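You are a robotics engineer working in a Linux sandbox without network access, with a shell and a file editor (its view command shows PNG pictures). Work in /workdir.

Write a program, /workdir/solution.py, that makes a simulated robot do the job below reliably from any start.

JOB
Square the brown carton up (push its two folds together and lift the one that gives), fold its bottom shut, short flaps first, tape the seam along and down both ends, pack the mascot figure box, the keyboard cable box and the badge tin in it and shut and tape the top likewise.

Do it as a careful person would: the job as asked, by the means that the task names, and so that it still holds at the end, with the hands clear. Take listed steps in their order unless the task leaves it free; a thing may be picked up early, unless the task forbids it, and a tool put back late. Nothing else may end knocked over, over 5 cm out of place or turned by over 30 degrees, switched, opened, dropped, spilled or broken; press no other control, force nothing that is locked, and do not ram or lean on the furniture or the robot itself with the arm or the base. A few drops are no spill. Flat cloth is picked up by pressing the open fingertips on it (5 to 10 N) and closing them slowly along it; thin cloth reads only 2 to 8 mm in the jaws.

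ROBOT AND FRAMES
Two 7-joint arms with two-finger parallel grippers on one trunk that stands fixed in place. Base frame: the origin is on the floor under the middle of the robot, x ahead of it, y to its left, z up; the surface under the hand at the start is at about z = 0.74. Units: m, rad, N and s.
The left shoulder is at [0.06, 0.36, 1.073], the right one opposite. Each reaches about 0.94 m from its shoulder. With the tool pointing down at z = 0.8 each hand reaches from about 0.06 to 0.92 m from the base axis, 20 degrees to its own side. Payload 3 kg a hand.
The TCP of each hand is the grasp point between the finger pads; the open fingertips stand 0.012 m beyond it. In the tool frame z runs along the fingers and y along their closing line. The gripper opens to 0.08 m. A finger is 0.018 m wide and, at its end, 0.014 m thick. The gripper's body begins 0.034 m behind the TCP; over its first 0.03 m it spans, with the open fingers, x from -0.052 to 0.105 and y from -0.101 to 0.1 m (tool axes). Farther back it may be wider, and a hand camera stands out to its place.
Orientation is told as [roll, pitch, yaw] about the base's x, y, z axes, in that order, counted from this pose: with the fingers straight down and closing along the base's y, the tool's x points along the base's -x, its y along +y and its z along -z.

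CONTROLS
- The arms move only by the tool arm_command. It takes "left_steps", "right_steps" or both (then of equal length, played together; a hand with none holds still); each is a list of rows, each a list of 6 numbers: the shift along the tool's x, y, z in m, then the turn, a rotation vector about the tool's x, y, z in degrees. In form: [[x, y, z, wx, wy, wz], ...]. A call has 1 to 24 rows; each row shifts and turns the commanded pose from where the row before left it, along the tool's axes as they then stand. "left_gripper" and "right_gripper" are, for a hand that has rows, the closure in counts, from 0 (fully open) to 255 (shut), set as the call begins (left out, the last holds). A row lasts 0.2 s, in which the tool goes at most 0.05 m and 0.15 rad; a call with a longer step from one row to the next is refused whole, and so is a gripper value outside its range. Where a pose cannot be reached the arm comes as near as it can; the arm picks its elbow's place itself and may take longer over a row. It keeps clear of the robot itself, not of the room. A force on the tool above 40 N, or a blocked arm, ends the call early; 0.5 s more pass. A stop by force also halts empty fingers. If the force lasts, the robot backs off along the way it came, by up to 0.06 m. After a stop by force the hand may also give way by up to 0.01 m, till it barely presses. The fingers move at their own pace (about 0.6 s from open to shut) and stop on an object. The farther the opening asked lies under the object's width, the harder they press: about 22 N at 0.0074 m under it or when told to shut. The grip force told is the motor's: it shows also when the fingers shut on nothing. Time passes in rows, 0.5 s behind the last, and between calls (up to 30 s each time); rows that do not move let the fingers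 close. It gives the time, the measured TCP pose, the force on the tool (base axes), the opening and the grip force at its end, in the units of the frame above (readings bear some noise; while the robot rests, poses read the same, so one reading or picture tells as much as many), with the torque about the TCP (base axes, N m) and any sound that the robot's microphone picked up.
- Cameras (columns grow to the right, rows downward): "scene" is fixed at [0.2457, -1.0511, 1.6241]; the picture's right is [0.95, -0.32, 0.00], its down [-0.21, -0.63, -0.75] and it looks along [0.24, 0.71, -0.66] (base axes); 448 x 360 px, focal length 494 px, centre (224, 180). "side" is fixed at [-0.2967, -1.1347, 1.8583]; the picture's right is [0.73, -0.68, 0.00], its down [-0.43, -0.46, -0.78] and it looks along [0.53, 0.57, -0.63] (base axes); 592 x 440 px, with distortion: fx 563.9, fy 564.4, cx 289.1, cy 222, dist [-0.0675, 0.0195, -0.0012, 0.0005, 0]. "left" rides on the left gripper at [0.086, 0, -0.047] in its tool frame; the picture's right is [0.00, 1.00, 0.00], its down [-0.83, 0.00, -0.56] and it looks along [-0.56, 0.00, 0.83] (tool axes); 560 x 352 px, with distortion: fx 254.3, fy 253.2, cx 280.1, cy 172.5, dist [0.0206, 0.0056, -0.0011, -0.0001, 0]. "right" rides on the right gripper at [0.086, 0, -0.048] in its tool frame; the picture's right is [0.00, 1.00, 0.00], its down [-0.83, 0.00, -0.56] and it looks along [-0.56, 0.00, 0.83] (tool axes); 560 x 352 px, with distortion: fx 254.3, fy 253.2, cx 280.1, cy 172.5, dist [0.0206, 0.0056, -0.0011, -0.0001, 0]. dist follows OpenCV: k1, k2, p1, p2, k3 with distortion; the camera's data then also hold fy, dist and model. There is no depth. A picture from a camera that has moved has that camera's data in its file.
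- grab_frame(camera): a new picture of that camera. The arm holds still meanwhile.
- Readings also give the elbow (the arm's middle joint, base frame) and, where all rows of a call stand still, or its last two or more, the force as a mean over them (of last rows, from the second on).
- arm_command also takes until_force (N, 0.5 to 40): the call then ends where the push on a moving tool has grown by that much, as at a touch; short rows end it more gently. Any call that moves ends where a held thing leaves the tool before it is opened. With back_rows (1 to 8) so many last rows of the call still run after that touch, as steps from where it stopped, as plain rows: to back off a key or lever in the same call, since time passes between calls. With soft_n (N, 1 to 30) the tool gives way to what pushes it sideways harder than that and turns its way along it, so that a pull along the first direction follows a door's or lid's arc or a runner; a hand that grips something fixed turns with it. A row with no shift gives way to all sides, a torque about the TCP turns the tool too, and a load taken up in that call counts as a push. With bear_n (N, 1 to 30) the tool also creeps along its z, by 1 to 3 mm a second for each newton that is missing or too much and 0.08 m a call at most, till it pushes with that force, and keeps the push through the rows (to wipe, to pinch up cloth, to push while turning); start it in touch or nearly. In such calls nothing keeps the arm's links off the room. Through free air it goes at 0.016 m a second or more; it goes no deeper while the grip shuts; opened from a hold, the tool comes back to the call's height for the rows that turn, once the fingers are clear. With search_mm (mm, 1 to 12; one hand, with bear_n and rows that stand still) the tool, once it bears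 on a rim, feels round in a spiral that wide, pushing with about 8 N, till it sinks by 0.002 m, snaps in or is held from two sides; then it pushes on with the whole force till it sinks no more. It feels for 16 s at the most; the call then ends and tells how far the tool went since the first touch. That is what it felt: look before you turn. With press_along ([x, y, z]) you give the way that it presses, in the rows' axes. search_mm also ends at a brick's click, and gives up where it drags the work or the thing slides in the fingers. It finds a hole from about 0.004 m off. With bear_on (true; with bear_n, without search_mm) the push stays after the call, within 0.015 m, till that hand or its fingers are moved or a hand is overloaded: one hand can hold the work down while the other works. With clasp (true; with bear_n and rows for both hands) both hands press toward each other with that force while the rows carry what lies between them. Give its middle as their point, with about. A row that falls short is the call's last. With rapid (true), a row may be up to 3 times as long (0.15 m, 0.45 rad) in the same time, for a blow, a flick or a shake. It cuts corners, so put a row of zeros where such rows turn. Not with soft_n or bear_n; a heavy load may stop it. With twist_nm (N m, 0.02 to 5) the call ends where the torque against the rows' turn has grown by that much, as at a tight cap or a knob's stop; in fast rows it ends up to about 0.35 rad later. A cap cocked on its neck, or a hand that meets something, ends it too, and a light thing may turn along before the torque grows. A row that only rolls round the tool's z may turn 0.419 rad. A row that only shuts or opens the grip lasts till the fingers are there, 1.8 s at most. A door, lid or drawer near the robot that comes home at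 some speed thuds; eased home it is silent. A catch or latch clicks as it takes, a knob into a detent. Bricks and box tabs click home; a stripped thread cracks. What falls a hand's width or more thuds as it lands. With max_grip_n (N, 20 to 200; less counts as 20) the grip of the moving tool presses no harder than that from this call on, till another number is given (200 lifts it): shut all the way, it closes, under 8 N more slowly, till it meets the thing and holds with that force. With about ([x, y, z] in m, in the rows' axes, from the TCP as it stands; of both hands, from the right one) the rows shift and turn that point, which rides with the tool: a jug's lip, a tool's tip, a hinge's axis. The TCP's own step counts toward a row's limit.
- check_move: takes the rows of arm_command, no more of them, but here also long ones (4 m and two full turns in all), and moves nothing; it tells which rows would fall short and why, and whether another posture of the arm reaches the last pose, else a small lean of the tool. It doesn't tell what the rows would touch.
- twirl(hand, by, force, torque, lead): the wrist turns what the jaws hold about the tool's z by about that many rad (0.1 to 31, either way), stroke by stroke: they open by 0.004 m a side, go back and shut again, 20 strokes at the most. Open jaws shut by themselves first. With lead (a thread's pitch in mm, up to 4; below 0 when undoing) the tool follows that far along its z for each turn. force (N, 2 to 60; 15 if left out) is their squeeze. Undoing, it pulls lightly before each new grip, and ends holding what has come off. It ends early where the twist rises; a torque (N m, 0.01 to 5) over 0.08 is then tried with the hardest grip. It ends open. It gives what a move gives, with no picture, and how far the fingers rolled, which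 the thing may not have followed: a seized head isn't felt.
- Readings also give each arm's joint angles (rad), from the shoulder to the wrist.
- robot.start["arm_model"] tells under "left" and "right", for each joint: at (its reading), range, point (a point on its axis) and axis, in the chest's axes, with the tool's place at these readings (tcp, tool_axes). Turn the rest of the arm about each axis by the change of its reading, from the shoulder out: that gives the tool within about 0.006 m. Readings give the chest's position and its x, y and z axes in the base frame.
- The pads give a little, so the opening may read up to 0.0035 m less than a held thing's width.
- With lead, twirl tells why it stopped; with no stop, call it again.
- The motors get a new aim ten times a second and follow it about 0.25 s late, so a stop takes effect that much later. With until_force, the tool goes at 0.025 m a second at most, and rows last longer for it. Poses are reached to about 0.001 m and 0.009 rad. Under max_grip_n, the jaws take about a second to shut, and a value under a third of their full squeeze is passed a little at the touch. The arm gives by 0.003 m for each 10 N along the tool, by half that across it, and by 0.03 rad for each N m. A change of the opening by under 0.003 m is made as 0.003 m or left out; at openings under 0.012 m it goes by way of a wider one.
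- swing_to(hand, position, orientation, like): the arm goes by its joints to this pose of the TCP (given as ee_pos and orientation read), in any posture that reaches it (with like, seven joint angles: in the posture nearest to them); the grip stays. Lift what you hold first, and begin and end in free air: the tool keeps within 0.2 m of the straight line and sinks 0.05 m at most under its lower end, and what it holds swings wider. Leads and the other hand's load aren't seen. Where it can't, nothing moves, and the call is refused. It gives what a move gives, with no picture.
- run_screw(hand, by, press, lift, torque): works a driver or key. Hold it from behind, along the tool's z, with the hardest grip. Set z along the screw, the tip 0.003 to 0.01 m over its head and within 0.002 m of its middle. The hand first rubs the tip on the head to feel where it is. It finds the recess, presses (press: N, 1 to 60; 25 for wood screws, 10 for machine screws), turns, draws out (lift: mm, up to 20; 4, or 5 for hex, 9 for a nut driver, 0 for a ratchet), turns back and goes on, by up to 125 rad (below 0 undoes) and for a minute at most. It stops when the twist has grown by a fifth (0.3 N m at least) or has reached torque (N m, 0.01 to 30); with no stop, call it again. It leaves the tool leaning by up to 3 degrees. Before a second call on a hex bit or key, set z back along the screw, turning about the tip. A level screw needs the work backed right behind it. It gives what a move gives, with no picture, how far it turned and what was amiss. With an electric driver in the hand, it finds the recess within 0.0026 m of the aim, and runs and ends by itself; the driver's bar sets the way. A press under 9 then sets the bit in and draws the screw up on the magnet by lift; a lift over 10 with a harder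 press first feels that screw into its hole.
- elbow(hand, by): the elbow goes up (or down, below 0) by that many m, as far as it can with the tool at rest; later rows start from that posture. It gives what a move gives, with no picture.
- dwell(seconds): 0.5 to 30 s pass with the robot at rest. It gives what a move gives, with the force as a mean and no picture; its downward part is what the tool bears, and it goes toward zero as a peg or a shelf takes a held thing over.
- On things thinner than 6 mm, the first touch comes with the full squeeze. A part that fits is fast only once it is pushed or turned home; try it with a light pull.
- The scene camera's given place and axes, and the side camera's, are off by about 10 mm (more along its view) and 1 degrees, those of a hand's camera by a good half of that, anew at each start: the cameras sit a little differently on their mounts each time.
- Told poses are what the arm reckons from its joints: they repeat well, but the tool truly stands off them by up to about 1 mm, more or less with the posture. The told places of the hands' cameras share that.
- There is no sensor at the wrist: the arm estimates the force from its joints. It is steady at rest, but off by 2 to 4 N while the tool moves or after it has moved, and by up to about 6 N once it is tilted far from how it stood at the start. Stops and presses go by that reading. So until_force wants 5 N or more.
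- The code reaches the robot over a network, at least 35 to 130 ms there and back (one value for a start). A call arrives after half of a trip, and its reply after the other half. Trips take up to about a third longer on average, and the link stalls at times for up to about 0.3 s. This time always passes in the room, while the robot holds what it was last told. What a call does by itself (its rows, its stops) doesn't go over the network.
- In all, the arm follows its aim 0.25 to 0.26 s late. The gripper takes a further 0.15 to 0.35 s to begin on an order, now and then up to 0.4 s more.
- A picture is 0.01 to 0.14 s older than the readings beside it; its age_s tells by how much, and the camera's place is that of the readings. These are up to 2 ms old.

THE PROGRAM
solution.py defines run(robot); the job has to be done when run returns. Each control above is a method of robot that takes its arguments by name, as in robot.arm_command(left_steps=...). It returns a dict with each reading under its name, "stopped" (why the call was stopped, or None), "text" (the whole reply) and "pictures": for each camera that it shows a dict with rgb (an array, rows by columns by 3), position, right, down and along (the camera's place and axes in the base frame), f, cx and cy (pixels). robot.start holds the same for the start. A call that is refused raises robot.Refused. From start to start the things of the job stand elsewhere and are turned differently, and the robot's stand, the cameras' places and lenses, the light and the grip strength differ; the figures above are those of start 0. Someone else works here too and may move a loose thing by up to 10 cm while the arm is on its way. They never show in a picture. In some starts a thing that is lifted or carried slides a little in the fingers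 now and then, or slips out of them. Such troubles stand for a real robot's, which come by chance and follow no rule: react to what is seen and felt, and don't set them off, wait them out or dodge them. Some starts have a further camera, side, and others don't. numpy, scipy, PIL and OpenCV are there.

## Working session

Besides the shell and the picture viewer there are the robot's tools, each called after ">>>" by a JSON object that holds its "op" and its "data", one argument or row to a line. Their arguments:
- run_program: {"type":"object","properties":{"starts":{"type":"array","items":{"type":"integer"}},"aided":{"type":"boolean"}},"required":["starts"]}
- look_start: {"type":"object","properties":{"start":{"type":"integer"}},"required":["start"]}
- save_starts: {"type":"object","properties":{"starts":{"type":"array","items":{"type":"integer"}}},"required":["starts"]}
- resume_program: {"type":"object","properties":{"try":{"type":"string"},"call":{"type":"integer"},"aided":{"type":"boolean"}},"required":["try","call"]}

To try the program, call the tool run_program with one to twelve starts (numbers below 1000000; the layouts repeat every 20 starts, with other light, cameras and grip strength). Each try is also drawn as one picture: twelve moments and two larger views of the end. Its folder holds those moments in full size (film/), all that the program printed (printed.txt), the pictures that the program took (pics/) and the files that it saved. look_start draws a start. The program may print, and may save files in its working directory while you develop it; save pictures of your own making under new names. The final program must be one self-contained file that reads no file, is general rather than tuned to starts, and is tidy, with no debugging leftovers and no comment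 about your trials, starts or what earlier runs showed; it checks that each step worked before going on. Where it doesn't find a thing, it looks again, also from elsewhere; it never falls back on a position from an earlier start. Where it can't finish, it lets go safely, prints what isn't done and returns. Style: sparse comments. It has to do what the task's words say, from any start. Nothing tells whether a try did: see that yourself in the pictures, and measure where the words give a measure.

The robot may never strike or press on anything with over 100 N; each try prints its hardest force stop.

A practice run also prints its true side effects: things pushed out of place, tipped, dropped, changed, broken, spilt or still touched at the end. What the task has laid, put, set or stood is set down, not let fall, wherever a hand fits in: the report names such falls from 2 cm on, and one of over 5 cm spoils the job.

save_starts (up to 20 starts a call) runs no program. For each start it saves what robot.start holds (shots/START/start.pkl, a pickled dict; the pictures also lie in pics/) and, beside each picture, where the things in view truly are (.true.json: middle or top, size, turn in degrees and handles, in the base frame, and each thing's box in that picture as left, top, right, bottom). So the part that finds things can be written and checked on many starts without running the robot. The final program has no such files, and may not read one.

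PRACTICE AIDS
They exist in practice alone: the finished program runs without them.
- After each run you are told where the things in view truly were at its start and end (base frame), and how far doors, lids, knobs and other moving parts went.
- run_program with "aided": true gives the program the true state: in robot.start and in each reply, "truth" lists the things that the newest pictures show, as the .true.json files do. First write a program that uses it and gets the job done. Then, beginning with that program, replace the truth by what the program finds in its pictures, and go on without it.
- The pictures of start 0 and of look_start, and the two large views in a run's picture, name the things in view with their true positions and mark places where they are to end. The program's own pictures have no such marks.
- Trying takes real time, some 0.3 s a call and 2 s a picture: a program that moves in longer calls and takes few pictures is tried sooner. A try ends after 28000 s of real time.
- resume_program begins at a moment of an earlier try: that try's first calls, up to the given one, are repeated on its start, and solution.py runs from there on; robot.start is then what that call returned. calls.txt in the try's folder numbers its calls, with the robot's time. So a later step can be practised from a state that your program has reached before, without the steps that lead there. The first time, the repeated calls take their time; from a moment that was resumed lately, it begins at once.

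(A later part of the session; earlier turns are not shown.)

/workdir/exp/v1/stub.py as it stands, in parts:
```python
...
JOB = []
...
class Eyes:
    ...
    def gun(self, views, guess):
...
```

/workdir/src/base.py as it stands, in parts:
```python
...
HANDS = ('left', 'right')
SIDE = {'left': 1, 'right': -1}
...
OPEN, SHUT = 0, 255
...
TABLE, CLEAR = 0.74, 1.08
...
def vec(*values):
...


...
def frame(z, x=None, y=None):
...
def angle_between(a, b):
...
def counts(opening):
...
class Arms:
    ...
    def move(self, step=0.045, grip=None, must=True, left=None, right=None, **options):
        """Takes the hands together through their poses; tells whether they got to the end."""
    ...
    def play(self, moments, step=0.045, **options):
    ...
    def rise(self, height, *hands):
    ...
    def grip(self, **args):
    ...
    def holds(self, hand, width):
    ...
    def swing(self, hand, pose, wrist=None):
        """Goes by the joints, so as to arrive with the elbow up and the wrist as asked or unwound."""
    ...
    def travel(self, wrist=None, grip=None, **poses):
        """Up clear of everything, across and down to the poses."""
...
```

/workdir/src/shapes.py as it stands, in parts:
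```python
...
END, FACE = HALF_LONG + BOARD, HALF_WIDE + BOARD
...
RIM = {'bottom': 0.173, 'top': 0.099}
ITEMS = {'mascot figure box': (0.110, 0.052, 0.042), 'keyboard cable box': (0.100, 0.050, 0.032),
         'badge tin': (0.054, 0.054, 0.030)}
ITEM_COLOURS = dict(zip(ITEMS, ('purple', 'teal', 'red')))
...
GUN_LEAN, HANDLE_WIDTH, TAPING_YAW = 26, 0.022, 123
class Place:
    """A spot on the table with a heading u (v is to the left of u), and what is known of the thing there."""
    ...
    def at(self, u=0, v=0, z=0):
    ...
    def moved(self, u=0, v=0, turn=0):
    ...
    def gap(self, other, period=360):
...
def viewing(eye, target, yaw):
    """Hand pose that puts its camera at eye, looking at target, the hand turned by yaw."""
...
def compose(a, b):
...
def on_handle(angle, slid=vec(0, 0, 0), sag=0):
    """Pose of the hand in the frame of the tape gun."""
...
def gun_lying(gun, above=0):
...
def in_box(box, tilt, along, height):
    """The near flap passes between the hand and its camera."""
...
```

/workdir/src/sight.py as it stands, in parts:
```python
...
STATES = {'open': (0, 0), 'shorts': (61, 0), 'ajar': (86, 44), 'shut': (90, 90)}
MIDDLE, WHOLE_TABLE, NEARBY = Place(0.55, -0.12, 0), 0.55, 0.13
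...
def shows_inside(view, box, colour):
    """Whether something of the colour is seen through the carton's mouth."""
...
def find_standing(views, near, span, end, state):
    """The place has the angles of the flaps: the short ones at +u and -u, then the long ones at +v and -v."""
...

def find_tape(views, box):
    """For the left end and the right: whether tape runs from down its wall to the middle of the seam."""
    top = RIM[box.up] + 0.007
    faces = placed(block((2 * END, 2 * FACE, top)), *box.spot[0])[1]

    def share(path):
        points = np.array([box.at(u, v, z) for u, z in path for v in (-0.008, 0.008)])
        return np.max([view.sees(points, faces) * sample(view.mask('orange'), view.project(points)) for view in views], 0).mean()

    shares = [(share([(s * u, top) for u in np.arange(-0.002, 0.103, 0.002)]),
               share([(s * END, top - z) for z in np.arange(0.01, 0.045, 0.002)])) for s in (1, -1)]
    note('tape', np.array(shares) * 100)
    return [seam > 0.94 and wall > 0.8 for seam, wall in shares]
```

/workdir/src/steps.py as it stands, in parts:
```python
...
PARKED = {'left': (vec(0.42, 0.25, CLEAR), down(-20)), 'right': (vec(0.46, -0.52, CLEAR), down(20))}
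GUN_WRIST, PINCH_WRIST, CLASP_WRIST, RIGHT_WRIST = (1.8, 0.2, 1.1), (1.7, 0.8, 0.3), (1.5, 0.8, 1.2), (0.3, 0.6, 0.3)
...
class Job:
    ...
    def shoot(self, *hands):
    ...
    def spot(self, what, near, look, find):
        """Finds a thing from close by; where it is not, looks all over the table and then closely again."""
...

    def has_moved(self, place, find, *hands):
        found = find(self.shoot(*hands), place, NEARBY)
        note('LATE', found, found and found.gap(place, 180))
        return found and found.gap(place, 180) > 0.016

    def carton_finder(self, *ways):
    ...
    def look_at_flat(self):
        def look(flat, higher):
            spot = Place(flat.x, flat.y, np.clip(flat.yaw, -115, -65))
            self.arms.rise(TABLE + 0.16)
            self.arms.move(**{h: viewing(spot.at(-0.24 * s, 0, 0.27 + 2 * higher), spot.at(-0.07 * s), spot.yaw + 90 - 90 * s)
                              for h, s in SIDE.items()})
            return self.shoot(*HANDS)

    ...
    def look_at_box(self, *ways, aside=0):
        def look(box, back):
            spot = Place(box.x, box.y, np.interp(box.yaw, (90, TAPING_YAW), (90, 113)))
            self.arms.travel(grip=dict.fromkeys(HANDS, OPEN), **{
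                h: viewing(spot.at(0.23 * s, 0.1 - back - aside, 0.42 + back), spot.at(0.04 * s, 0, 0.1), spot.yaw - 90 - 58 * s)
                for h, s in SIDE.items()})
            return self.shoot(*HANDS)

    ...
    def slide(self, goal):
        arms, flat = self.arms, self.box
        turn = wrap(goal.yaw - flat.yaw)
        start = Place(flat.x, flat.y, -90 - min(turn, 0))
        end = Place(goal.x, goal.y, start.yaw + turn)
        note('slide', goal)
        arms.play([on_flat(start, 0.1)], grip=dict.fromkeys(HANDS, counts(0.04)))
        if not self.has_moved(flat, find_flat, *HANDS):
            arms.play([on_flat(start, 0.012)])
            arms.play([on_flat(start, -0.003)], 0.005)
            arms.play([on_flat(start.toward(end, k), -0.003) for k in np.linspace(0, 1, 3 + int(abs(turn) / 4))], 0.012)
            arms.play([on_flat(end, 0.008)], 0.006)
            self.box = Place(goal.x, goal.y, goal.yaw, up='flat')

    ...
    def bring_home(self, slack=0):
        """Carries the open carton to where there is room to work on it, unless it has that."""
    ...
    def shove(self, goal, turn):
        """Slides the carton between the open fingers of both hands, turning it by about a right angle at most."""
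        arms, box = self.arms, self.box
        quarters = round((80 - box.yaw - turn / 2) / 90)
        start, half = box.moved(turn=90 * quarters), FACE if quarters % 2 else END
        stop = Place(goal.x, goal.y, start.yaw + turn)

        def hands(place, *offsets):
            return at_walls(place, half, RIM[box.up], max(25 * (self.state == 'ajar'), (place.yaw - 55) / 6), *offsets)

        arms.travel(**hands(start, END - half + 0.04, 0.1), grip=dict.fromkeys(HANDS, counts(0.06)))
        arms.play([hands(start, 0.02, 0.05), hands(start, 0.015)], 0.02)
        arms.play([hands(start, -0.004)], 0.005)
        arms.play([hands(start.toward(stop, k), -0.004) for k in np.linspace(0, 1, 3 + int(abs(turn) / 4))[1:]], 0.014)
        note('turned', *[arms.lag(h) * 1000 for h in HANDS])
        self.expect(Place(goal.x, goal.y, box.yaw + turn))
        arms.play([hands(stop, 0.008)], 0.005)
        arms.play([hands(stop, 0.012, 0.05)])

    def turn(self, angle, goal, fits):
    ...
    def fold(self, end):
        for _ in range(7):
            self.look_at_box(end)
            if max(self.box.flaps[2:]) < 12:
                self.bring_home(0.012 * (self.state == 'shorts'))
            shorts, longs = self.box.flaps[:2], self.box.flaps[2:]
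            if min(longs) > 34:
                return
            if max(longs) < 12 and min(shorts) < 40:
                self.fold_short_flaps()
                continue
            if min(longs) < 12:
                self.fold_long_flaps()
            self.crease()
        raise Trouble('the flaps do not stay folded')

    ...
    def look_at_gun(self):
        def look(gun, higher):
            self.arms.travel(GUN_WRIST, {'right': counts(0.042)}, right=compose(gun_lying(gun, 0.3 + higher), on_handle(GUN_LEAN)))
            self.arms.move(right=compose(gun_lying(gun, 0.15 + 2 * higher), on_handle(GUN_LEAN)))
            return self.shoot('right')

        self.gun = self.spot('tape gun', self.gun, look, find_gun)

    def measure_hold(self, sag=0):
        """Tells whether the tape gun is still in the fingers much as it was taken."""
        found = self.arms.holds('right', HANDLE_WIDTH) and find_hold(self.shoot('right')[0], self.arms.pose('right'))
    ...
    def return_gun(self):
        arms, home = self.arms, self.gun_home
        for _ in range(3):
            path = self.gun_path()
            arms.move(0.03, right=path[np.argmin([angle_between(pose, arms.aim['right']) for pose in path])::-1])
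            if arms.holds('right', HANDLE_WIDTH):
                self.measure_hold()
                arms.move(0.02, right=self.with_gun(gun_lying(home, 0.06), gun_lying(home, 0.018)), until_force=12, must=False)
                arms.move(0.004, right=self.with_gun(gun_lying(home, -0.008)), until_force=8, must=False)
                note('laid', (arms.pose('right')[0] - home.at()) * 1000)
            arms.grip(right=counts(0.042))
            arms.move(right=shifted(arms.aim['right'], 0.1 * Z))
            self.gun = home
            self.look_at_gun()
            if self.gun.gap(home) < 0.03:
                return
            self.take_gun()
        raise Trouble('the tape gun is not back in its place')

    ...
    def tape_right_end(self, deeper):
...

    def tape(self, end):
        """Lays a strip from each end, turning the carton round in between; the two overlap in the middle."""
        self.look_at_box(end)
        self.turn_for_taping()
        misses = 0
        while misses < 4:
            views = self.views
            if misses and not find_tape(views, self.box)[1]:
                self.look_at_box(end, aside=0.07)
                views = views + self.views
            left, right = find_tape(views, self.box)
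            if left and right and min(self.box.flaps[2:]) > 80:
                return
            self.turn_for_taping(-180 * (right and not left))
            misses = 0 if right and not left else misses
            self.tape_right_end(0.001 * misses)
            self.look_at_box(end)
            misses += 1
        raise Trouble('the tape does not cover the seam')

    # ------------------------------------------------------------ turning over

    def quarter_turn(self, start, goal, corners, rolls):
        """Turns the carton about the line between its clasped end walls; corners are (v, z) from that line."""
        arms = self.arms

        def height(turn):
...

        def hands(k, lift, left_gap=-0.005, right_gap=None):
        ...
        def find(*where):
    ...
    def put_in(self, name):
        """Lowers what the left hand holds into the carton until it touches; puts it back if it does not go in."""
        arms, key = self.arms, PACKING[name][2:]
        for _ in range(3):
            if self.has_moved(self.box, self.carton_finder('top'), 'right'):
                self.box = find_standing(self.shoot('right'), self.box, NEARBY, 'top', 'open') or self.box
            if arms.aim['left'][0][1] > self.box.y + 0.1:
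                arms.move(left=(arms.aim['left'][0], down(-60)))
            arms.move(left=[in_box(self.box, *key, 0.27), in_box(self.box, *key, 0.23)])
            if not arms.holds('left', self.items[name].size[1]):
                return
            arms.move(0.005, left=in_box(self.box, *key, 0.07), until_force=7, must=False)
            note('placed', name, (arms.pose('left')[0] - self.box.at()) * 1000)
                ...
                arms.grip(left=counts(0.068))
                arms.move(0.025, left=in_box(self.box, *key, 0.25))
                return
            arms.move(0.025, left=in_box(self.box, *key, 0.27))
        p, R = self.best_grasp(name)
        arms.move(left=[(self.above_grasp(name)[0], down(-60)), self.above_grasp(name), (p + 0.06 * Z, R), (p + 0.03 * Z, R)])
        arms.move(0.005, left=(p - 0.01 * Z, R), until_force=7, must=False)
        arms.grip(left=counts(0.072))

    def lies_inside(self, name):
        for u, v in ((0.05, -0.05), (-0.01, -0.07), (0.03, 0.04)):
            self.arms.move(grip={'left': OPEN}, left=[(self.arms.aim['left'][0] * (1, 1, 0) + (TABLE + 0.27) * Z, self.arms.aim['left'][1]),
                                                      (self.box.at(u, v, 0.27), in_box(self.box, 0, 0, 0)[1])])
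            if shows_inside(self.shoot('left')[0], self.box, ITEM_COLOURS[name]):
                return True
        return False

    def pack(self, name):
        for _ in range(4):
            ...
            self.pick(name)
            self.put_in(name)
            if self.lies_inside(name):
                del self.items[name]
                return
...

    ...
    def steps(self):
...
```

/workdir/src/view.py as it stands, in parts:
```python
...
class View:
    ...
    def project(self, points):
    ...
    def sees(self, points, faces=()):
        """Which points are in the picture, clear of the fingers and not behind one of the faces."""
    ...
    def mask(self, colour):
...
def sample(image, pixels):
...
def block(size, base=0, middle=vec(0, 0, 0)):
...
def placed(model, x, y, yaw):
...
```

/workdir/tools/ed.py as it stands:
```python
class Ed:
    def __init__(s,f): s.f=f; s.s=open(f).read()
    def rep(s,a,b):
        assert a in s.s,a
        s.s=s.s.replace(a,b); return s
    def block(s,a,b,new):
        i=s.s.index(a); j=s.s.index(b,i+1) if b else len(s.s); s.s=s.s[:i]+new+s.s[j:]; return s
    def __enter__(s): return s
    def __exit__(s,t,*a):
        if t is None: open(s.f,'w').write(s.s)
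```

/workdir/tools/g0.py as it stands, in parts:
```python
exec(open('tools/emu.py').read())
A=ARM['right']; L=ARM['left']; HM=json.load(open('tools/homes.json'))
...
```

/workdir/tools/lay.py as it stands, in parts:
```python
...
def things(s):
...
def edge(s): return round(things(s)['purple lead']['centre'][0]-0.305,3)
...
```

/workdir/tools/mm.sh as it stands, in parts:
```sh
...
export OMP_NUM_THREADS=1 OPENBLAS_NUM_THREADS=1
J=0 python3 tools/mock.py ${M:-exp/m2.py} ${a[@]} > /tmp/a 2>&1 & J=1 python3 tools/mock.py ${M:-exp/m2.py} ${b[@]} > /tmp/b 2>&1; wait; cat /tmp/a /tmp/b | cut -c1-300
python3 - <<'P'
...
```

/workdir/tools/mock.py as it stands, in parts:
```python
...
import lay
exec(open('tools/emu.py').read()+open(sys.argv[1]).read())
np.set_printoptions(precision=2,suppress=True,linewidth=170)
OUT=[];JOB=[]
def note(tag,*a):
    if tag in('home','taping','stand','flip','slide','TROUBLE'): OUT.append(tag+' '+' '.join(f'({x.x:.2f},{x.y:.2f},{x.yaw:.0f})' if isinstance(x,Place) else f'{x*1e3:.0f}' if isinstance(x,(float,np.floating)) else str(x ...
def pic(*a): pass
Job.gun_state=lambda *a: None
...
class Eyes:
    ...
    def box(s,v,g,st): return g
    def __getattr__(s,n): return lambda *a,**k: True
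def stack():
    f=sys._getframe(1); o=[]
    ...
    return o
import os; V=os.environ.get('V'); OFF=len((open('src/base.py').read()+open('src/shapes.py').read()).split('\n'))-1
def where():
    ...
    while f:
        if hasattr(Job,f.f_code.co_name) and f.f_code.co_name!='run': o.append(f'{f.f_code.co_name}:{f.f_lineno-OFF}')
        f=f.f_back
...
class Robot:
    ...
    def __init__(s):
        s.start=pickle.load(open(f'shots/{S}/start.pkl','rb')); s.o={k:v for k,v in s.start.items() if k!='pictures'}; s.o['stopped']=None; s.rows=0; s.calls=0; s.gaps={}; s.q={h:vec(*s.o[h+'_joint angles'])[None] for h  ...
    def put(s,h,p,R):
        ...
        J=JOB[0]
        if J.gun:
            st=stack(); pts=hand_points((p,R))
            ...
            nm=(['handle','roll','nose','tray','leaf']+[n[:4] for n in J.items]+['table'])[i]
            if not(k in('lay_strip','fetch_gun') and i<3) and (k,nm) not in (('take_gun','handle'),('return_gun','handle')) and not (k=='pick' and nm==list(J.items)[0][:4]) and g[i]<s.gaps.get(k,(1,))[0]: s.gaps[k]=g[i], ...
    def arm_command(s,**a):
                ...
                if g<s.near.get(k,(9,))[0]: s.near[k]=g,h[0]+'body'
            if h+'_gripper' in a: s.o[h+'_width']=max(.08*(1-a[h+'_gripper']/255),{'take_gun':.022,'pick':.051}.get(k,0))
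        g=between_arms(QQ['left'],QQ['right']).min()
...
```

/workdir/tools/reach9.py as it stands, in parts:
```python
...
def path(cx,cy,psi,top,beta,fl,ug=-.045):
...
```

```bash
        raise Trouble(f'the {name} is not in the carton')

    # ------------------------------------------------------------ the whole

    def let_go(self):
        """Sets down what a hand may carry, opens the fingers and takes the hands up."""
        arms = self.arms
        for h in HANDS:
            if arms.width(h) > 0.01 and arms.now[h + '_grasp_force'] > 10:
                arms.move(0.005, **{h: (vec(*arms.aim[h][0][:2], TABLE + 0.02), arms.aim[h][1])}, until_force=8, must=False)
            arms.move(grip={h: counts(min(max(arms.width(h) + 0.02, 0.04), 0.08))}, **{h: [arms.aim[h]] * 2}, must=False)
        low = [h for h in HANDS if arms.aim[h][0][2] < CLEAR]
        if low:
            arms.move(0.01, must=False, **{h: shifted(arms.aim[h], 0.01 * Z - 0.03 * arms.aim[h][1][:, 2]) for h in low})
            arms.move(must=False, **{h: (vec(*arms.aim[h][0][:2], CLEAR), arms.aim[h][1]) for h in low})

    def steps(self):
        return [('find the things', self.survey), ('square the carton up', self.square_up),
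                ('fold the bottom shut', partial(self.fold, 'bottom')), ('tape the bottom', partial(self.tape, 'bottom')),
                ('turn the carton over', self.turn_over), *[(f'pack the {name}', partial(self.pack, name)) for name in ITEMS],
                ('fold the top shut', partial(self.fold, 'top')), ('tape the top', partial(self.tape, 'top')),
                ('take the hands away', partial(self.arms.travel, **PARKED))]

    def attempt(self, name, step):
        for _ in range(3):
            try:
                step()
                return True
            except Trouble as trouble:
                print(f'Could not {name}: {trouble}')
                note('TROUBLE', trouble)
                self.let_go()
        return False


def run(robot):
    job = Job(robot)
    steps = job.steps()
    for k, (name, step) in enumerate(steps):
        if not job.attempt(name, step):
            print('Not done:', '; '.join(name for name, _ in steps[k:]))
            return
    print('Done')
E
cat > /tmp/p2.py <<'E'
import sys; sys.path.insert(0,'tools')
from ed import Ed
with Ed('src/base.py') as e:
    e.rep('import cv2\n','from functools import partial\n\nimport cv2\n')
with Ed('src/shapes.py') as e:
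    e.rep('def rolling(box, rim, along','def rolling(box, along')
    e.rep('return box.at(along, 0, rim + 0.006 + height) - R @ ROLLER, R','return box.at(along, 0, RIM[box.up] + 0.006 + height) - R @ ROLLER, R')
    e.rep('''    return spots[leeway(moments, spots) > 0]
''','''    margins = leeway(moments, spots)
    return spots[margins >= min(0, margins.max())]
''')
E
python3 /tmp/p2.py; cat tools/emu.py | head -30; cat tools/env.py
```

```text
exec(open('tools/env.py').read())
def spinv(ax,a):
    K=np.array([[0,-ax[2],ax[1]],[ax[2],0,-ax[0]],[-ax[1],ax[0],0]]); return np.eye(3)+np.sin(a)[:,None,None]*K+(1-np.cos(a))[:,None,None]*(K@K)
def jacv(A,q):
    n=len(q); R=np.tile(np.eye(3),(n,1,1)); t=np.zeros((n,3)); P=[];W=[]
    for i in range(7):
        p=R@A.pt[i]+t; W.append(R@A.ax[i]); P.append(p); R=R@spinv(A.ax[i],q[:,i]-A.at[i]); t=p-R@A.pt[i]
    tcp=R@A.tcp+t; W=np.stack(W,1); P=np.stack(P,1)
    return np.concatenate([np.cross(W,tcp[:,None]-P),W],2).transpose(0,2,1),tcp,R@A.R,P
def dense(poses,step=.03,ang=.1):
    out=[poses[0]]
    for a,b in zip(poses,poses[1:]):
        out+=between(a,b,max(1,int(np.ceil(max(np.linalg.norm(b[0]-a[0])/step,Rotation.from_matrix(a[1].T@b[1]).magnitude()/ang)))))
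    return out
def follow(A,q,poses):
    q=np.atleast_2d(q).copy(); Q=[];PP=[];E=[]
    for p,R in poses:
        for it in range(5):
            J,tcp,Rq,P=jacv(A,q); e=np.concatenate([p-tcp,Rotation.from_matrix(R@Rq.transpose(0,2,1)).as_rotvec()],1)
            Ji=J.transpose(0,2,1)@np.linalg.inv(J@J.transpose(0,2,1)+1e-5*np.eye(6)); dq=(Ji@e[...,None])[...,0]
            push=np.maximum(0,A.lo+.3-q)-np.maximum(0,q-A.hi+.3); push[:,3]=0
            if it>=2 and (it==4 or not push.any()) and np.abs(e).max()<1e-3: break
            if it<3:
                nl=push-(Ji@(J@push[...,None]))[...,0]; dq+=nl*np.minimum(.6,.05/(np.linalg.norm(nl,axis=1,keepdims=True)+1e-9))
            q+=dq*np.minimum(1,.3/(np.abs(dq).max(1,keepdims=True)+1e-9))
        Q.append(q.copy()); PP.append(np.concatenate([P,tcp[:,None]],1)); E.append(np.linalg.norm(e,axis=1))
    return np.stack(Q,1),np.stack(PP,1),np.stack(E,1)
def margins(A,Q,E):
    m=np.minimum(Q-A.lo,A.hi-Q); m[...,3]=np.minimum(m[...,3]*3,Q[...,3]-.6)
    return np.where(E.max(1)<.004,m.min((1,2)),-9),m.min(1).argmin(1)+1
import sys,pickle,json,glob; sys.path.insert(0,'tools')
exec(open('src/base.py').read()+open('src/shapes.py').read()+open('src/steps.py').read()); Rot=Rotation
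exec(open('exp/kin.py').read()); np.set_printoptions(precision=2,suppress=True,linewidth=170)
ST=pickle.load(open('shots/15/start.pkl','rb')); ARM={h:Arm(ST,h) for h in HANDS}
```

```bash
cd /workdir && cat > /tmp/p3.py <<'E'
import sys; sys.path.insert(0,'tools')
from ed import Ed
with Ed('src/steps.py') as e:
    e.block('    def tape(self, end):','    # ------------------------------------------------------------ turning over','''    def right_end_taped(self, looks):
        views = self.views
        for aside in (0.07, -0.05)[:looks - 1]:
            if not shows_tape(views, self.box):
                self.look_at_box(self.box.up, aside=aside)
                views = views + self.views
        return shows_tape(views, self.box) and min(self.box.flaps[2:]) > 78

    def tape(self, end):
        """Lays a strip from each end, turning the carton round in between; the two overlap in the middle."""
        self.look_at_box(end)
        for half_turn in (0, -180):
            self.turn_for_taping(half_turn)
            strips = 0
            while not self.right_end_taped(2 if strips else 1):
                check(strips < 3, 'the tape does not cover the seam')
                self.turn_for_taping()
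                self.tape_right_end(0.001 * strips)
                self.look_at_box(end)
                strips += 1

''')
    e.rep("max(25 * (self.state == 'ajar'), (place.yaw - 55) / 6)","max(25 * (min(box.flaps[2:]) < 75), (place.yaw - 55) / 6)")
    e.rep("self.bring_home(0.012 * (self.state == 'shorts'))","self.bring_home(0.012 * (min(self.box.flaps[:2]) > 40))")
    e.rep('''            if self.has_moved(self.box, self.carton_finder('top'), 'right'):
                self.box = find_standing(self.shoot('right'), self.box, NEARBY, 'top', 'open') or self.box
''','''            self.box = self.moved_to(self.box, self.carton_finder('top'), 'right') or self.box
''')
    e.rep('''    def has_moved(self, place, find, *hands):
        found = find(self.shoot(*hands), place, NEARBY)
        note('LATE', found, found and found.gap(place, 180))
        return found and found.gap(place, 180) > 0.016
''','''    def moved_to(self, place, find, *hands):
        """A last look before touching a thing: its new place, if it is no longer where it was."""
        found = find(self.shoot(*hands), place, NEARBY)
        note('LATE', found, found and found.gap(place, 180))
        return found if found and found.gap(place, 180) > 0.016 else None
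''')
    e.rep('self.has_moved(','self.moved_to(')
    e.block('    def lies_inside','    def pack(','''    def lies_inside(self, name):
        for u, v in ((0.06, -0.1), (-0.03, -0.14), (0.03, -0.03)):
            self.arms.travel(grip={'left': OPEN}, left=(self.box.at(u, v, 0.3), frame(-Z, y=self.box.u)))
            if shows_inside(self.shoot('left')[0], self.box, ITEM_COLOURS[name]):
                return True
        return False

''')
with Ed('src/sight.py') as e:
    e.block('def find_tape(',None,'''def shows_tape(views, box):
    """Whether tape runs from down the carton's right end wall to beyond the middle of the seam."""
    top = RIM[box.up] + 0.007
    faces = placed(block((2 * END, 2 * FACE, top)), *box.spot[0])[1]

    def share(path):
        points = np.array([box.at(u, v, z) for u, z in path for v in (-0.008, 0.008)])
        return np.max([view.sees(points, faces) * sample(view.mask('orange'), view.project(points)) for view in views], 0).mean()

    seam, wall = share([(u, top) for u in np.arange(-0.102, 0.01, 0.002)]), share([(-END, top - z) for z in np.arange(0.01, 0.045, 0.002)])
    note('tape', seam, wall)
    return seam > 0.94 and wall > 0.8
''')
with Ed('tools/env.py') as e:
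    e.rep("open('src/shapes.py').read()+","open('src/shapes.py').read()+open('src/view.py').read()+open('src/sight.py').read()+")
with Ed('tools/mock.py') as e:
    e.block('def pic(*a)','def stack():','''def TL():
    T=lay.things(S); e=lay.edge(S); y0=T['purple lead']['centre'][1]-.345; P=lambda t,**k:Place(*t['centre'][:2],t['yaw'],**k)
    t=T['brown carton inside']; l=T.get('carton leaflet'); leaf=P(l) if l else Place(e+.505,y0-.22,-90); f=Place(*t['top'][:2],t['yaw']).moved(.075,.045); f.up='flat'
    return dict(flat=f,gun=P(T['red tape gun']),tray=P(T['keyboard cable box']),leaf=leaf.moved(0,-.0965),edge=e,**{n:P(T[n],size=sz,base=.006) for n,sz in ITEMS.items()})
Job.shoot=lambda s,*h: [None]*0 if not s.mounts else [None]
mount_errors=lambda v: dict(left=0,right=0); table_tint=lambda v: 0
find_tray=lambda v: TL()['tray']; find_leaflet=lambda v: TL()['leaf']; find_table_edge=lambda v: TL()['edge']-.005
find_flat=lambda v,n,s: n if s<.3 else TL()['flat']
find_gun=lambda v,n,s: n if s<.3 else TL()['gun']
find_item=lambda v,n,s,name,t: n if s<.3 else TL()[name]
find_carton=lambda v,n,s,ways,st: Place(n.x,n.y,n.yaw,up=n.up,flaps=np.repeat(STATES[st],2))
find_hold=lambda *a: (28,vec(0,0,0)); shows_inside=lambda *a: True; TAPED=[0]
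def shows_tape(*a): return TAPED[0]
_ls=Job.lay_strip; _tt=Job.turn_for_taping
def lay_strip(s,d): _ls(s,d); TAPED[0]=1
def turn_for_taping(s,m=0):
    if m or s.state=='ajar': TAPED[0]=0
    _tt(s,m)
Job.lay_strip=lay_strip; Job.turn_for_taping=turn_for_taping
check=lambda c,o: None; Arms.holds=lambda *a: True
_init=Job.__init__
def init(s,r): _init(s,r); JOB.append(s)
Job.__init__=init
''')
    e.rep("exec(open('tools/emu.py').read()+open(sys.argv[1]).read())","exec(open('tools/emu.py').read())")
    e.rep("if tag in('home','taping','stand','flip','slide','TROUBLE'): OUT.append(","if tag in('home','taping','stand','flip','slide','TROUBLE') and not (OUT and OUT[-1].startswith(tag) and tag in('home','taping')): OUT.append(")
    e.rep("open('src/shapes.py').read()).split","open('src/shapes.py').read()+open('src/view.py').read()+open('src/sight.py').read()).split")
    e.rep("s.o['stopped']=None;","s.o['stopped']=None; s.o['heard']='rip';")
    e.rep("if J.gun:","if J.edge:")
    e.rep("k in('lay_strip','fetch_gun')","k in('lay_strip','tape_right_end')")
    e.rep("{'take_gun':.022,'pick':.051}","{'take_gun':.022,'pick':.052}")
    e.rep("if hasattr(Job,f.f_code.co_name) and f.f_code.co_name!='run': o.append(f'","if hasattr(Job,f.f_code.co_name) and f.f_code.co_name!='run' and f.f_code.co_name!='spot' and f.f_code.co_filename=='<string>': o.append(f'")
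E
python3 /tmp/p3.py; tools/mm.sh 0 1 2 7 15 12
```

```text
Done
0 912s slide (0.58,-0.24,-85) stand (0.51,-0.21,-95) 24 home (0.46,-0.23,91) 16 -180 taping (0.51,-0.24,123) 32 -21 flip (0.47,-0.23,77) 16 flip (0.52,-0.31,87) 19 home (0.46,-0.23,91) 16 -25 taping (0.51,-0.24,123) 30 -18 | slide=3r:roll raise_carton=5r:roll |
Done
2 907s slide (0.37,-0.15,-85) stand (0.35,-0.14,-105) 20 home (0.50,-0.14,91) 15 -230 taping (0.49,-0.13,123) 37 17 flip (0.53,-0.09,87) 18 flip (0.47,-0.21,87) 18 home (0.50,-0.14,91) 15 -21 taping (0.46,-0.12,123) 27 -2 | slide=3r:roll raise_carton=0r:roll |
Done
15 933s slide (0.39,-0.24,-51) slide (0.36,-0.24,-75) slide (0.36,-0.23,-75) stand (0.35,-0.22,-100) 20 home (0.47,-0.22,91) 15 -205 taping (0.50,-0.19,123) 30 -6 flip (0.48,-0.17,97) 18 flip (0.61,-0.18,77) 25 home (0.47,-0.22,91) 15 -25 taping (0.49,-0.18,123) 25 -4 | slide=3r:roll raise_carton=8r
Done
1 900s stand (0.53,-0.12,-100) 30 home (0.53,-0.13,91) 38 -205 taping (0.53,-0.12,123) 38 27 flip (0.51,-0.12,87) 20 flip (0.57,-0.13,87) 27 home (0.53,-0.13,91) 38 10 taping (0.53,-0.09,123) 33 26 | |
Done
7 907s slide (0.47,-0.26,-75) stand (0.45,-0.26,-100) 20 home (0.46,-0.22,91) 22 -205 taping (0.51,-0.22,123) 35 -18 flip (0.42,-0.22,97) 17 flip (0.48,-0.28,97) 22 home (0.46,-0.22,91) 22 -23 taping (0.51,-0.22,123) 30 -16 | slide=3r:roll |
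Done
12 897s stand (0.41,-0.23,-85) 22 home (0.52,-0.16,94) 30 -130 taping (0.47,-0.16,123) 19 -0 flip (0.49,-0.17,77) 19 flip (0.54,-0.25,82) 18 home (0.52,-0.16,94) 30 -25 taping (0.47,-0.14,123) 19 -2 | crease=-1l:leaf[ 0.6  -0.1   0.91]-0.37 |
carry:259<bring_home:278 swing l [7] -0.001 S7 dev0.01 sink0.00 gap-0.00 [0.9 -0.11 0.08 2.09 0.05 1.17 0. ]->[1.14 0.32 -0.01 1.61 0. 1.21 -0.32]
carry:268<bring_home:278 arms [0] -0.000 S0 [1.11 0.42 -0.05 1.59 0.02 1.14 -0.5 ] [-0.36 -0.36 -0.02 2.43 -0.01 1.07 -0.72]
fold_long_flaps:347<fold:380 arms [0, 1, 2, 7, 12, 15] -0.008 S0 [1.17 0.37 -0.45 2.15 2.29 0.92 -0.04] [0.26 -0.57 -0.15 2.53 -0.09 1.18 0.14]
lies_inside:640<pack:652 l q4 [0, 7, 15] -9.000 S0 [0.97 0.92 0.01 0.7 0.08 1.97 1.07]->[0.97 1.02 0.03 0.42 0.07 2.16 1.09] [0.42 -0.21 1.08]
look_at_box:118<bring_home:279 arms [0] -0.002 S0 [1.08 0.39 -0.02 1.51 0.01 1.24 -0.49] [-0.36 -0.36 -0.02 2.43 -0.01 1.07 -0.72]
look_at_box:118<square_up:248 swing l [0, 2, 7, 12, 15] -0.125 S15 dev0.20 sink0.17 gap0.12 [-0.48 1.17 1.36 1.79 0.35 1.61 -0.28]->[1.08 -0.21 -0.03 2.2 0.03 1.16 0. ]
look_at_box:118<square_up:248 swing r [0, 7, 15] -0.049 S15 dev0.11 sink0.09 gap0.03 [-1.71 0.74 1.43 2.24 0.21 2.18 -0.7 ]->[-0.06 -1.06 -0. 2.79 0.01 1.45 -1.1 ]
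look_at_box:118<tape:522 r q7 [1, 15] 0.072 S1 [-1.7 -0.34 1.59 2.45 1.17 0.49 1.87]->[-1.46 -0.65 1.17 2.36 1.1 0.91 2. ] [0.58 -0.44 1.08]
look_at_box:118<turn:308 swing l [0] -0.061 S0 dev0.06 sink0.00 gap-0.06 [0.46 0.9 0.73 0.84 -0.55 1.56 -1.59]->[0.86 0.08 0.09 1.87 0.03 1.19 0.3 ]
look_at_flat:108<make_room:173 r q4 [15] -9.000 S15 [-0.96 0.09 0.9 2.92 -0.42 0.18 -1.22]->[-0.75 -0.49 0.97 2.91 0.69 0.65 -1.99] [0.39 -0.34 0.9 ]
look_at_gun:395<return_gun:442 r q7 [1, 15] -0.598 S1 [-2.16 -0.3 2.1 2.43 1.42 0.36 1.62]->[-2.73 0.28 2.57 2.48 0.08 0.45 2.67] [0.58 -0.44 1.08]
look_at_gun:395<take_gun:408 r q7 [0, 1, 2, 15] 0.042 S1 [-1.41 -0.57 1.15 2.38 1.04 0.84 2.03]->[-1.41 -0.57 1.15 2.38 1.04 0.84 2.03] [0.58 -0.44 1.08]
pick:602<pack:650 l q4 [2] 0.080 S2 [0.56 -0.28 0.01 2.53 -0.13 0.96 -0.96]->[1.11 -0.27 -0.54 3.01 0.98 0.26 -1.99] [0.32 0.18 0.87]
quarter_turn:541<turn_over:571 l q5 [7] -0.027 S7 [1.12 0.26 -0.37 2.31 2.16 1.09 1.2 ]->[1.22 0.46 -0.28 2.41 2.89 1.32 -1.38] [0.38 -0.15 0.89]
quarter_turn:542<turn_over:571 l q5 [7] -0.023 S7 [1.16 0.49 -0.21 2.39 2.88 1.34 -1.41]->[1.02 0.57 -0.08 2.35 2.86 1.37 -1.47] [0.38 -0.16 0.85]
quarter_turn:543<turn_over:571 l q5 [7] 0.012 S7 [0.95 0.57 -0.01 2.34 2.85 1.35 -1.5 ]->[0.58 0.63 0.34 2.27 2.77 1.25 -1.66] [0.38 -0.18 0.85]
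quarter_turn:547<turn_over:571 l q5 [7] 0.104 S7 [0.53 0.63 0.39 2.28 2.76 1.24 -1.68]->[-0.08 0.76 0.78 2.21 2.16 0.75 -0.03] [0.44 -0.1 0.84]
shove:295<turn:307 arms [0] -0.005 S0 [0.39 0.98 0.67 1.19 -0.6 1.16 -1.49] [-0.26 -0.15 0.49 2.76 0.15 0.52 -0.48]
slide:196<make_room:187 r q4 [15] 0.099 S15 [0.54 -0.49 -0.68 2.9 -0.52 0.7 -1.41]->[0.61 -0.27 -0.69 3. -0.47 0.38 -1.2 ] [0.36 -0.34 0.86]
slide:198<make_room:187 r q4 [15] -9.000 S15 [0.81 -0.01 -0.77 3. -0.07 0.15 -1.46]->[0.44 0.24 -0.13 2.88 0.97 0.04 -2.23] [0.36 -0.34 0.77]
take_gun:410<tape_right_end:491 r q5 [15] -9.000 S15 [-1.34 -0.38 1.13 2.88 1.7 0.4 1.39]->[-1.05 0.21 0.66 2.62 2.57 0.08 0.17] [0.39 -0.51 0.82]
```

```bash
cd /workdir && cat > /tmp/p4.py <<'E'
import sys; sys.path.insert(0,'tools')
from ed import Ed
with Ed('src/steps.py') as e:
    e.block('        def look(gun, higher):',"        self.gun = self.spot('tape gun'",'''        def look(gun, higher):
            arms, pose = self.arms, compose(gun_lying(gun, 0.16 + higher), on_handle(GUN_LEAN))
            if angle_between(pose, arms.aim['right']) > 0.5:
                arms.travel(right=PARKED['right'])
                arms.swing('right', pose, GUN_WRIST)
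            arms.move(right=pose, grip={'right': counts(0.042)})
            return self.shoot('right')

''')
    e.rep('''            if self.gun.gap(home) < 0.03:
                return
''','''            if self.gun.gap(home) < 0.03:
                return arms.swing('right', PARKED['right'])
''')
    e.rep('''            self.arms.rise(TABLE + 0.16)
            self.arms.move(**{h: viewing(spot.at(-0.24 * s, 0, 0.27 + 2 * higher), spot.at(-0.07 * s), spot.yaw + 90 - 90 * s)
                              for h, s in SIDE.items()})
''','''            self.arms.travel(grip=dict.fromkeys(HANDS, OPEN), **{
                h: viewing(spot.at(-0.24 * s, 0, 0.27 + 2 * higher), spot.at(-0.07 * s), spot.yaw + 90 - 90 * s) for h, s in SIDE.items()})
''')
    e.block('    def lies_inside','    def pack(','''    def lies_inside(self, name):
        for u, v in ((0.07, -0.08), (0.02, -0.1), (0.03, 0.02)):
            self.arms.move(grip={'left': OPEN}, left=(self.box.at(u, v, 0.27), frame(-Z, y=self.box.u)), must=False)
            if shows_inside(self.shoot('left')[0], self.box, ITEM_COLOURS[name]):
                return True
        return False

''')
    e.rep('''            self.put_in(name)
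            if self.lies_inside(name):
''','''            if self.put_in(name) and self.lies_inside(name):
''')
    e.rep('''            if not arms.holds('left', self.items[name].size[1]):
                return
''','''            if not arms.holds('left', self.items[name].size[1]):
                return True
''')
    e.rep('''                arms.move(0.025, left=in_box(self.box, *key, 0.25))
                return
''','''                return arms.move(0.025, left=in_box(self.box, *key, 0.26))
''')
    e.rep('''        arms.move(0.005, left=(p - 0.01 * Z, R), until_force=7, must=False)
        arms.grip(left=counts(0.072))
''','''        arms.move(0.005, left=(p - 0.01 * Z, R), until_force=7, must=False)
        arms.grip(left=counts(0.072))
        return False
''')
    e.rep('''        arms.play([hands(stop, 0.012, 0.05)])
''','''        arms.play([hands(stop, 0.012, 0.05)] + [hands(stop.moved(turn=k * max(75 - stop.yaw, 0)), END - half + 0.04, 0.11)
                                                for k in (0, 0.33, 0.67, 1)])
''')
E
python3 /tmp/p4.py; V=0 tools/mm.sh $(seq 0 19) | grep -v Done
```

```text
carry:258<bring_home:277 swing l [7] -0.001 S7 dev0.01 sink0.00 gap-0.00 [0.9 -0.11 0.08 2.09 0.05 1.17 0. ]->[1.14 0.32 -0.01 1.61 0. 1.21 -0.32]
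carry:267<bring_home:277 arms [0] -0.000 S0 [1.11 0.42 -0.05 1.59 0.02 1.14 -0.5 ] [-0.36 -0.36 -0.02 2.43 -0.01 1.07 -0.72]
crease:362<fold:381 l q3 [10] -9.000 S10 [-0.93 0.27 1.33 2.42 1.78 0.81 -0.08]->[-1.48 0.29 1.92 2.41 1.67 0.74 0.13] [0.52 0.05 1.08]
crease:362<fold:381 swing l [10] -0.004 S10 dev0.05 sink0.05 gap0.17 [-1.48 0.29 1.92 2.41 1.67 0.74 0.12]->[0.57 0.17 0.04 1.9 0.4 0.88 -1.17]
fold_long_flaps:346<fold:380 arms [10] -0.002 S10 [-0.56 0.75 1.05 2.25 1.86 0.57 -0.47] [0.58 0.22 0.01 2.47 -0.01 0.45 0.58]
fold_long_flaps:347<fold:380 arms [0, 1, 2, 3, 4, 5, 6, 7, 8, 9, 10, 11, 12, 13, 14, 15, 16, 17, 18, 19] -0.008 S0 [1.17 0.37 -0.45 2.15 2.29 0.92 -0.04] [0.26 -0.57 -0.15 2.53 -0.09 1.18 0.14]
look_at_box:117<bring_home:278 arms [0] -0.002 S0 [1.08 0.39 -0.02 1.51 0.01 1.24 -0.49] [-0.36 -0.36 -0.02 2.43 -0.01 1.07 -0.72]
look_at_box:117<square_up:247 swing l [0, 4, 5, 7, 12, 15, 17, 19] -0.065 S19 dev0.13 sink0.11 gap0.12 [-0.59 0.8 1.11 1.85 0.67 1.69 -0.52]->[0.74 -0.17 0.04 2.15 0.04 1.18 -0.27]
look_at_box:117<turn:308 swing r [16] -0.134 S16 dev0.20 sink0.18 gap0.12 [2.58 0.7 -2.28 2.47 0.61 1.21 -1.37]->[0.47 -0.48 -0.04 2.45 0.01 1.21 -0.6 ]
look_at_flat:107<make_room:172 arms [2, 4, 5, 7, 15, 18, 19] -0.014 S19 [0.48 0.14 0.38 1.88 -0.06 1.13 -0.52] [-0.03 -0.33 0.2 2.4 0.07 1.07 -1.62]
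look_at_flat:107<make_room:172 r q4 [15] 0.046 S15 [0.08 0.01 -0.02 3. -0. 0.13 -1.51]->[0.09 -0.8 -0.02 2.75 -0.02 1.19 -1.49] [0.36 -0.34 1.08]
look_at_flat:107<make_room:172 swing l [2, 4, 7, 15, 19] -0.014 S19 dev0.00 sink0.00 gap-0.01 [0.48 0.14 0.38 1.88 -0.06 1.13 -0.52]->[0.51 0.01 0.28 2.02 -0.03 1.14 -0.6 ]
look_at_flat:107<make_room:172 swing r [5, 15, 18] -0.012 S18 dev0.00 sink0.00 gap-0.01 [0.08 -0.31 0.18 2.37 0.06 1.07 -1.58]->[0.11 -0.24 0.05 2.32 -0.03 1.06 -1.75]
look_at_gun:398<return_gun:445 r q4 [2, 4] 0.083 S4 [-0.33 -0.26 0.2 2.93 1.54 0.16 1.39]->[-0.41 -0.44 0.24 3.01 1.1 0.25 1.81] [0.39 -0.47 0.94]
look_at_gun:398<return_gun:445 r q7 [1, 3, 10, 11, 13, 14, 17, 18] -0.152 S10 [0.24 0.05 -0.16 2.61 1.37 0.05 1.69]->[0.18 -0.08 -0.16 2.71 0.77 0.08 2.23] [0.53 -0.4 0.94]
look_at_gun:398<take_gun:411 r q4 [2, 4] 0.107 S4 [-0.49 -0.44 0.33 3. 1.16 0.29 1.78]->[-0.49 -0.44 0.33 3. 1.16 0.29 1.78] [0.39 -0.47 0.94]
look_at_gun:398<take_gun:411 r q7 [1, 3, 10, 11, 13, 14, 17, 18] 0.004 S1 [0.01 0.07 -0.09 2.5 0.81 0.19 2.07]->[0.01 0.07 -0.09 2.5 0.81 0.19 2.07] [0.58 -0.44 0.94]
pick:605<pack:653 l q4 [2] 0.080 S2 [0.56 -0.28 0.01 2.53 -0.13 0.96 -0.96]->[1.11 -0.27 -0.54 3.01 0.98 0.26 -1.99] [0.32 0.18 0.87]
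quarter_turn:544<turn_over:574 l q5 [7] -0.027 S7 [1.12 0.26 -0.37 2.31 2.16 1.09 1.2 ]->[1.22 0.46 -0.28 2.41 2.89 1.32 -1.38] [0.38 -0.15 0.89]
quarter_turn:545<turn_over:574 l q5 [7] -0.023 S7 [1.16 0.49 -0.21 2.39 2.88 1.34 -1.41]->[1.02 0.57 -0.08 2.35 2.86 1.37 -1.47] [0.38 -0.16 0.85]
quarter_turn:546<turn_over:574 l q5 [7] 0.012 S7 [0.95 0.57 -0.01 2.34 2.85 1.35 -1.5 ]->[0.58 0.63 0.34 2.27 2.77 1.25 -1.66] [0.38 -0.18 0.85]
quarter_turn:550<turn_over:574 l q5 [7] 0.104 S7 [0.53 0.63 0.39 2.28 2.76 1.24 -1.68]->[-0.08 0.76 0.78 2.21 2.16 0.75 -0.03] [0.44 -0.1 0.84]
shove:294<turn:307 arms [0] -0.005 S0 [0.39 0.98 0.67 1.19 -0.6 1.16 -1.49] [-0.26 -0.15 0.49 2.76 0.15 0.52 -0.48]
shove:298<turn:307 r q1 [16] 0.052 S16 [2.01 0.4 -1.21 2.58 0.78 0.55 -0.44]->[2.47 0.4 -1.99 2.66 0.64 0.72 -1.36] [0.43 -0.19 0.93]
slide:195<make_room:186 r q4 [15] 0.046 S15 [-0.08 -0.41 0.05 2.92 -0.01 0.62 -1.78]->[-0.04 -0.23 0.13 3.02 0.08 0.35 -1.56] [0.36 -0.34 0.86]
slide:197<make_room:186 r q4 [15] 0.097 S15 [-0.07 -0.01 0.14 3. 0.01 0.15 -1.51]->[0.04 0.21 -0.02 2.96 -0.17 -0.03 -1.38] [0.36 -0.34 0.77]
take_gun:413<tape_right_end:494 r q7 [10] -9.000 S10 [-0.69 0.09 0.77 2.63 1.2 -0.02 1.82]->[-0.17 0.35 0.21 2.35 2.27 0. 0.7 ] [0.53 -0.4 0.82]
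```

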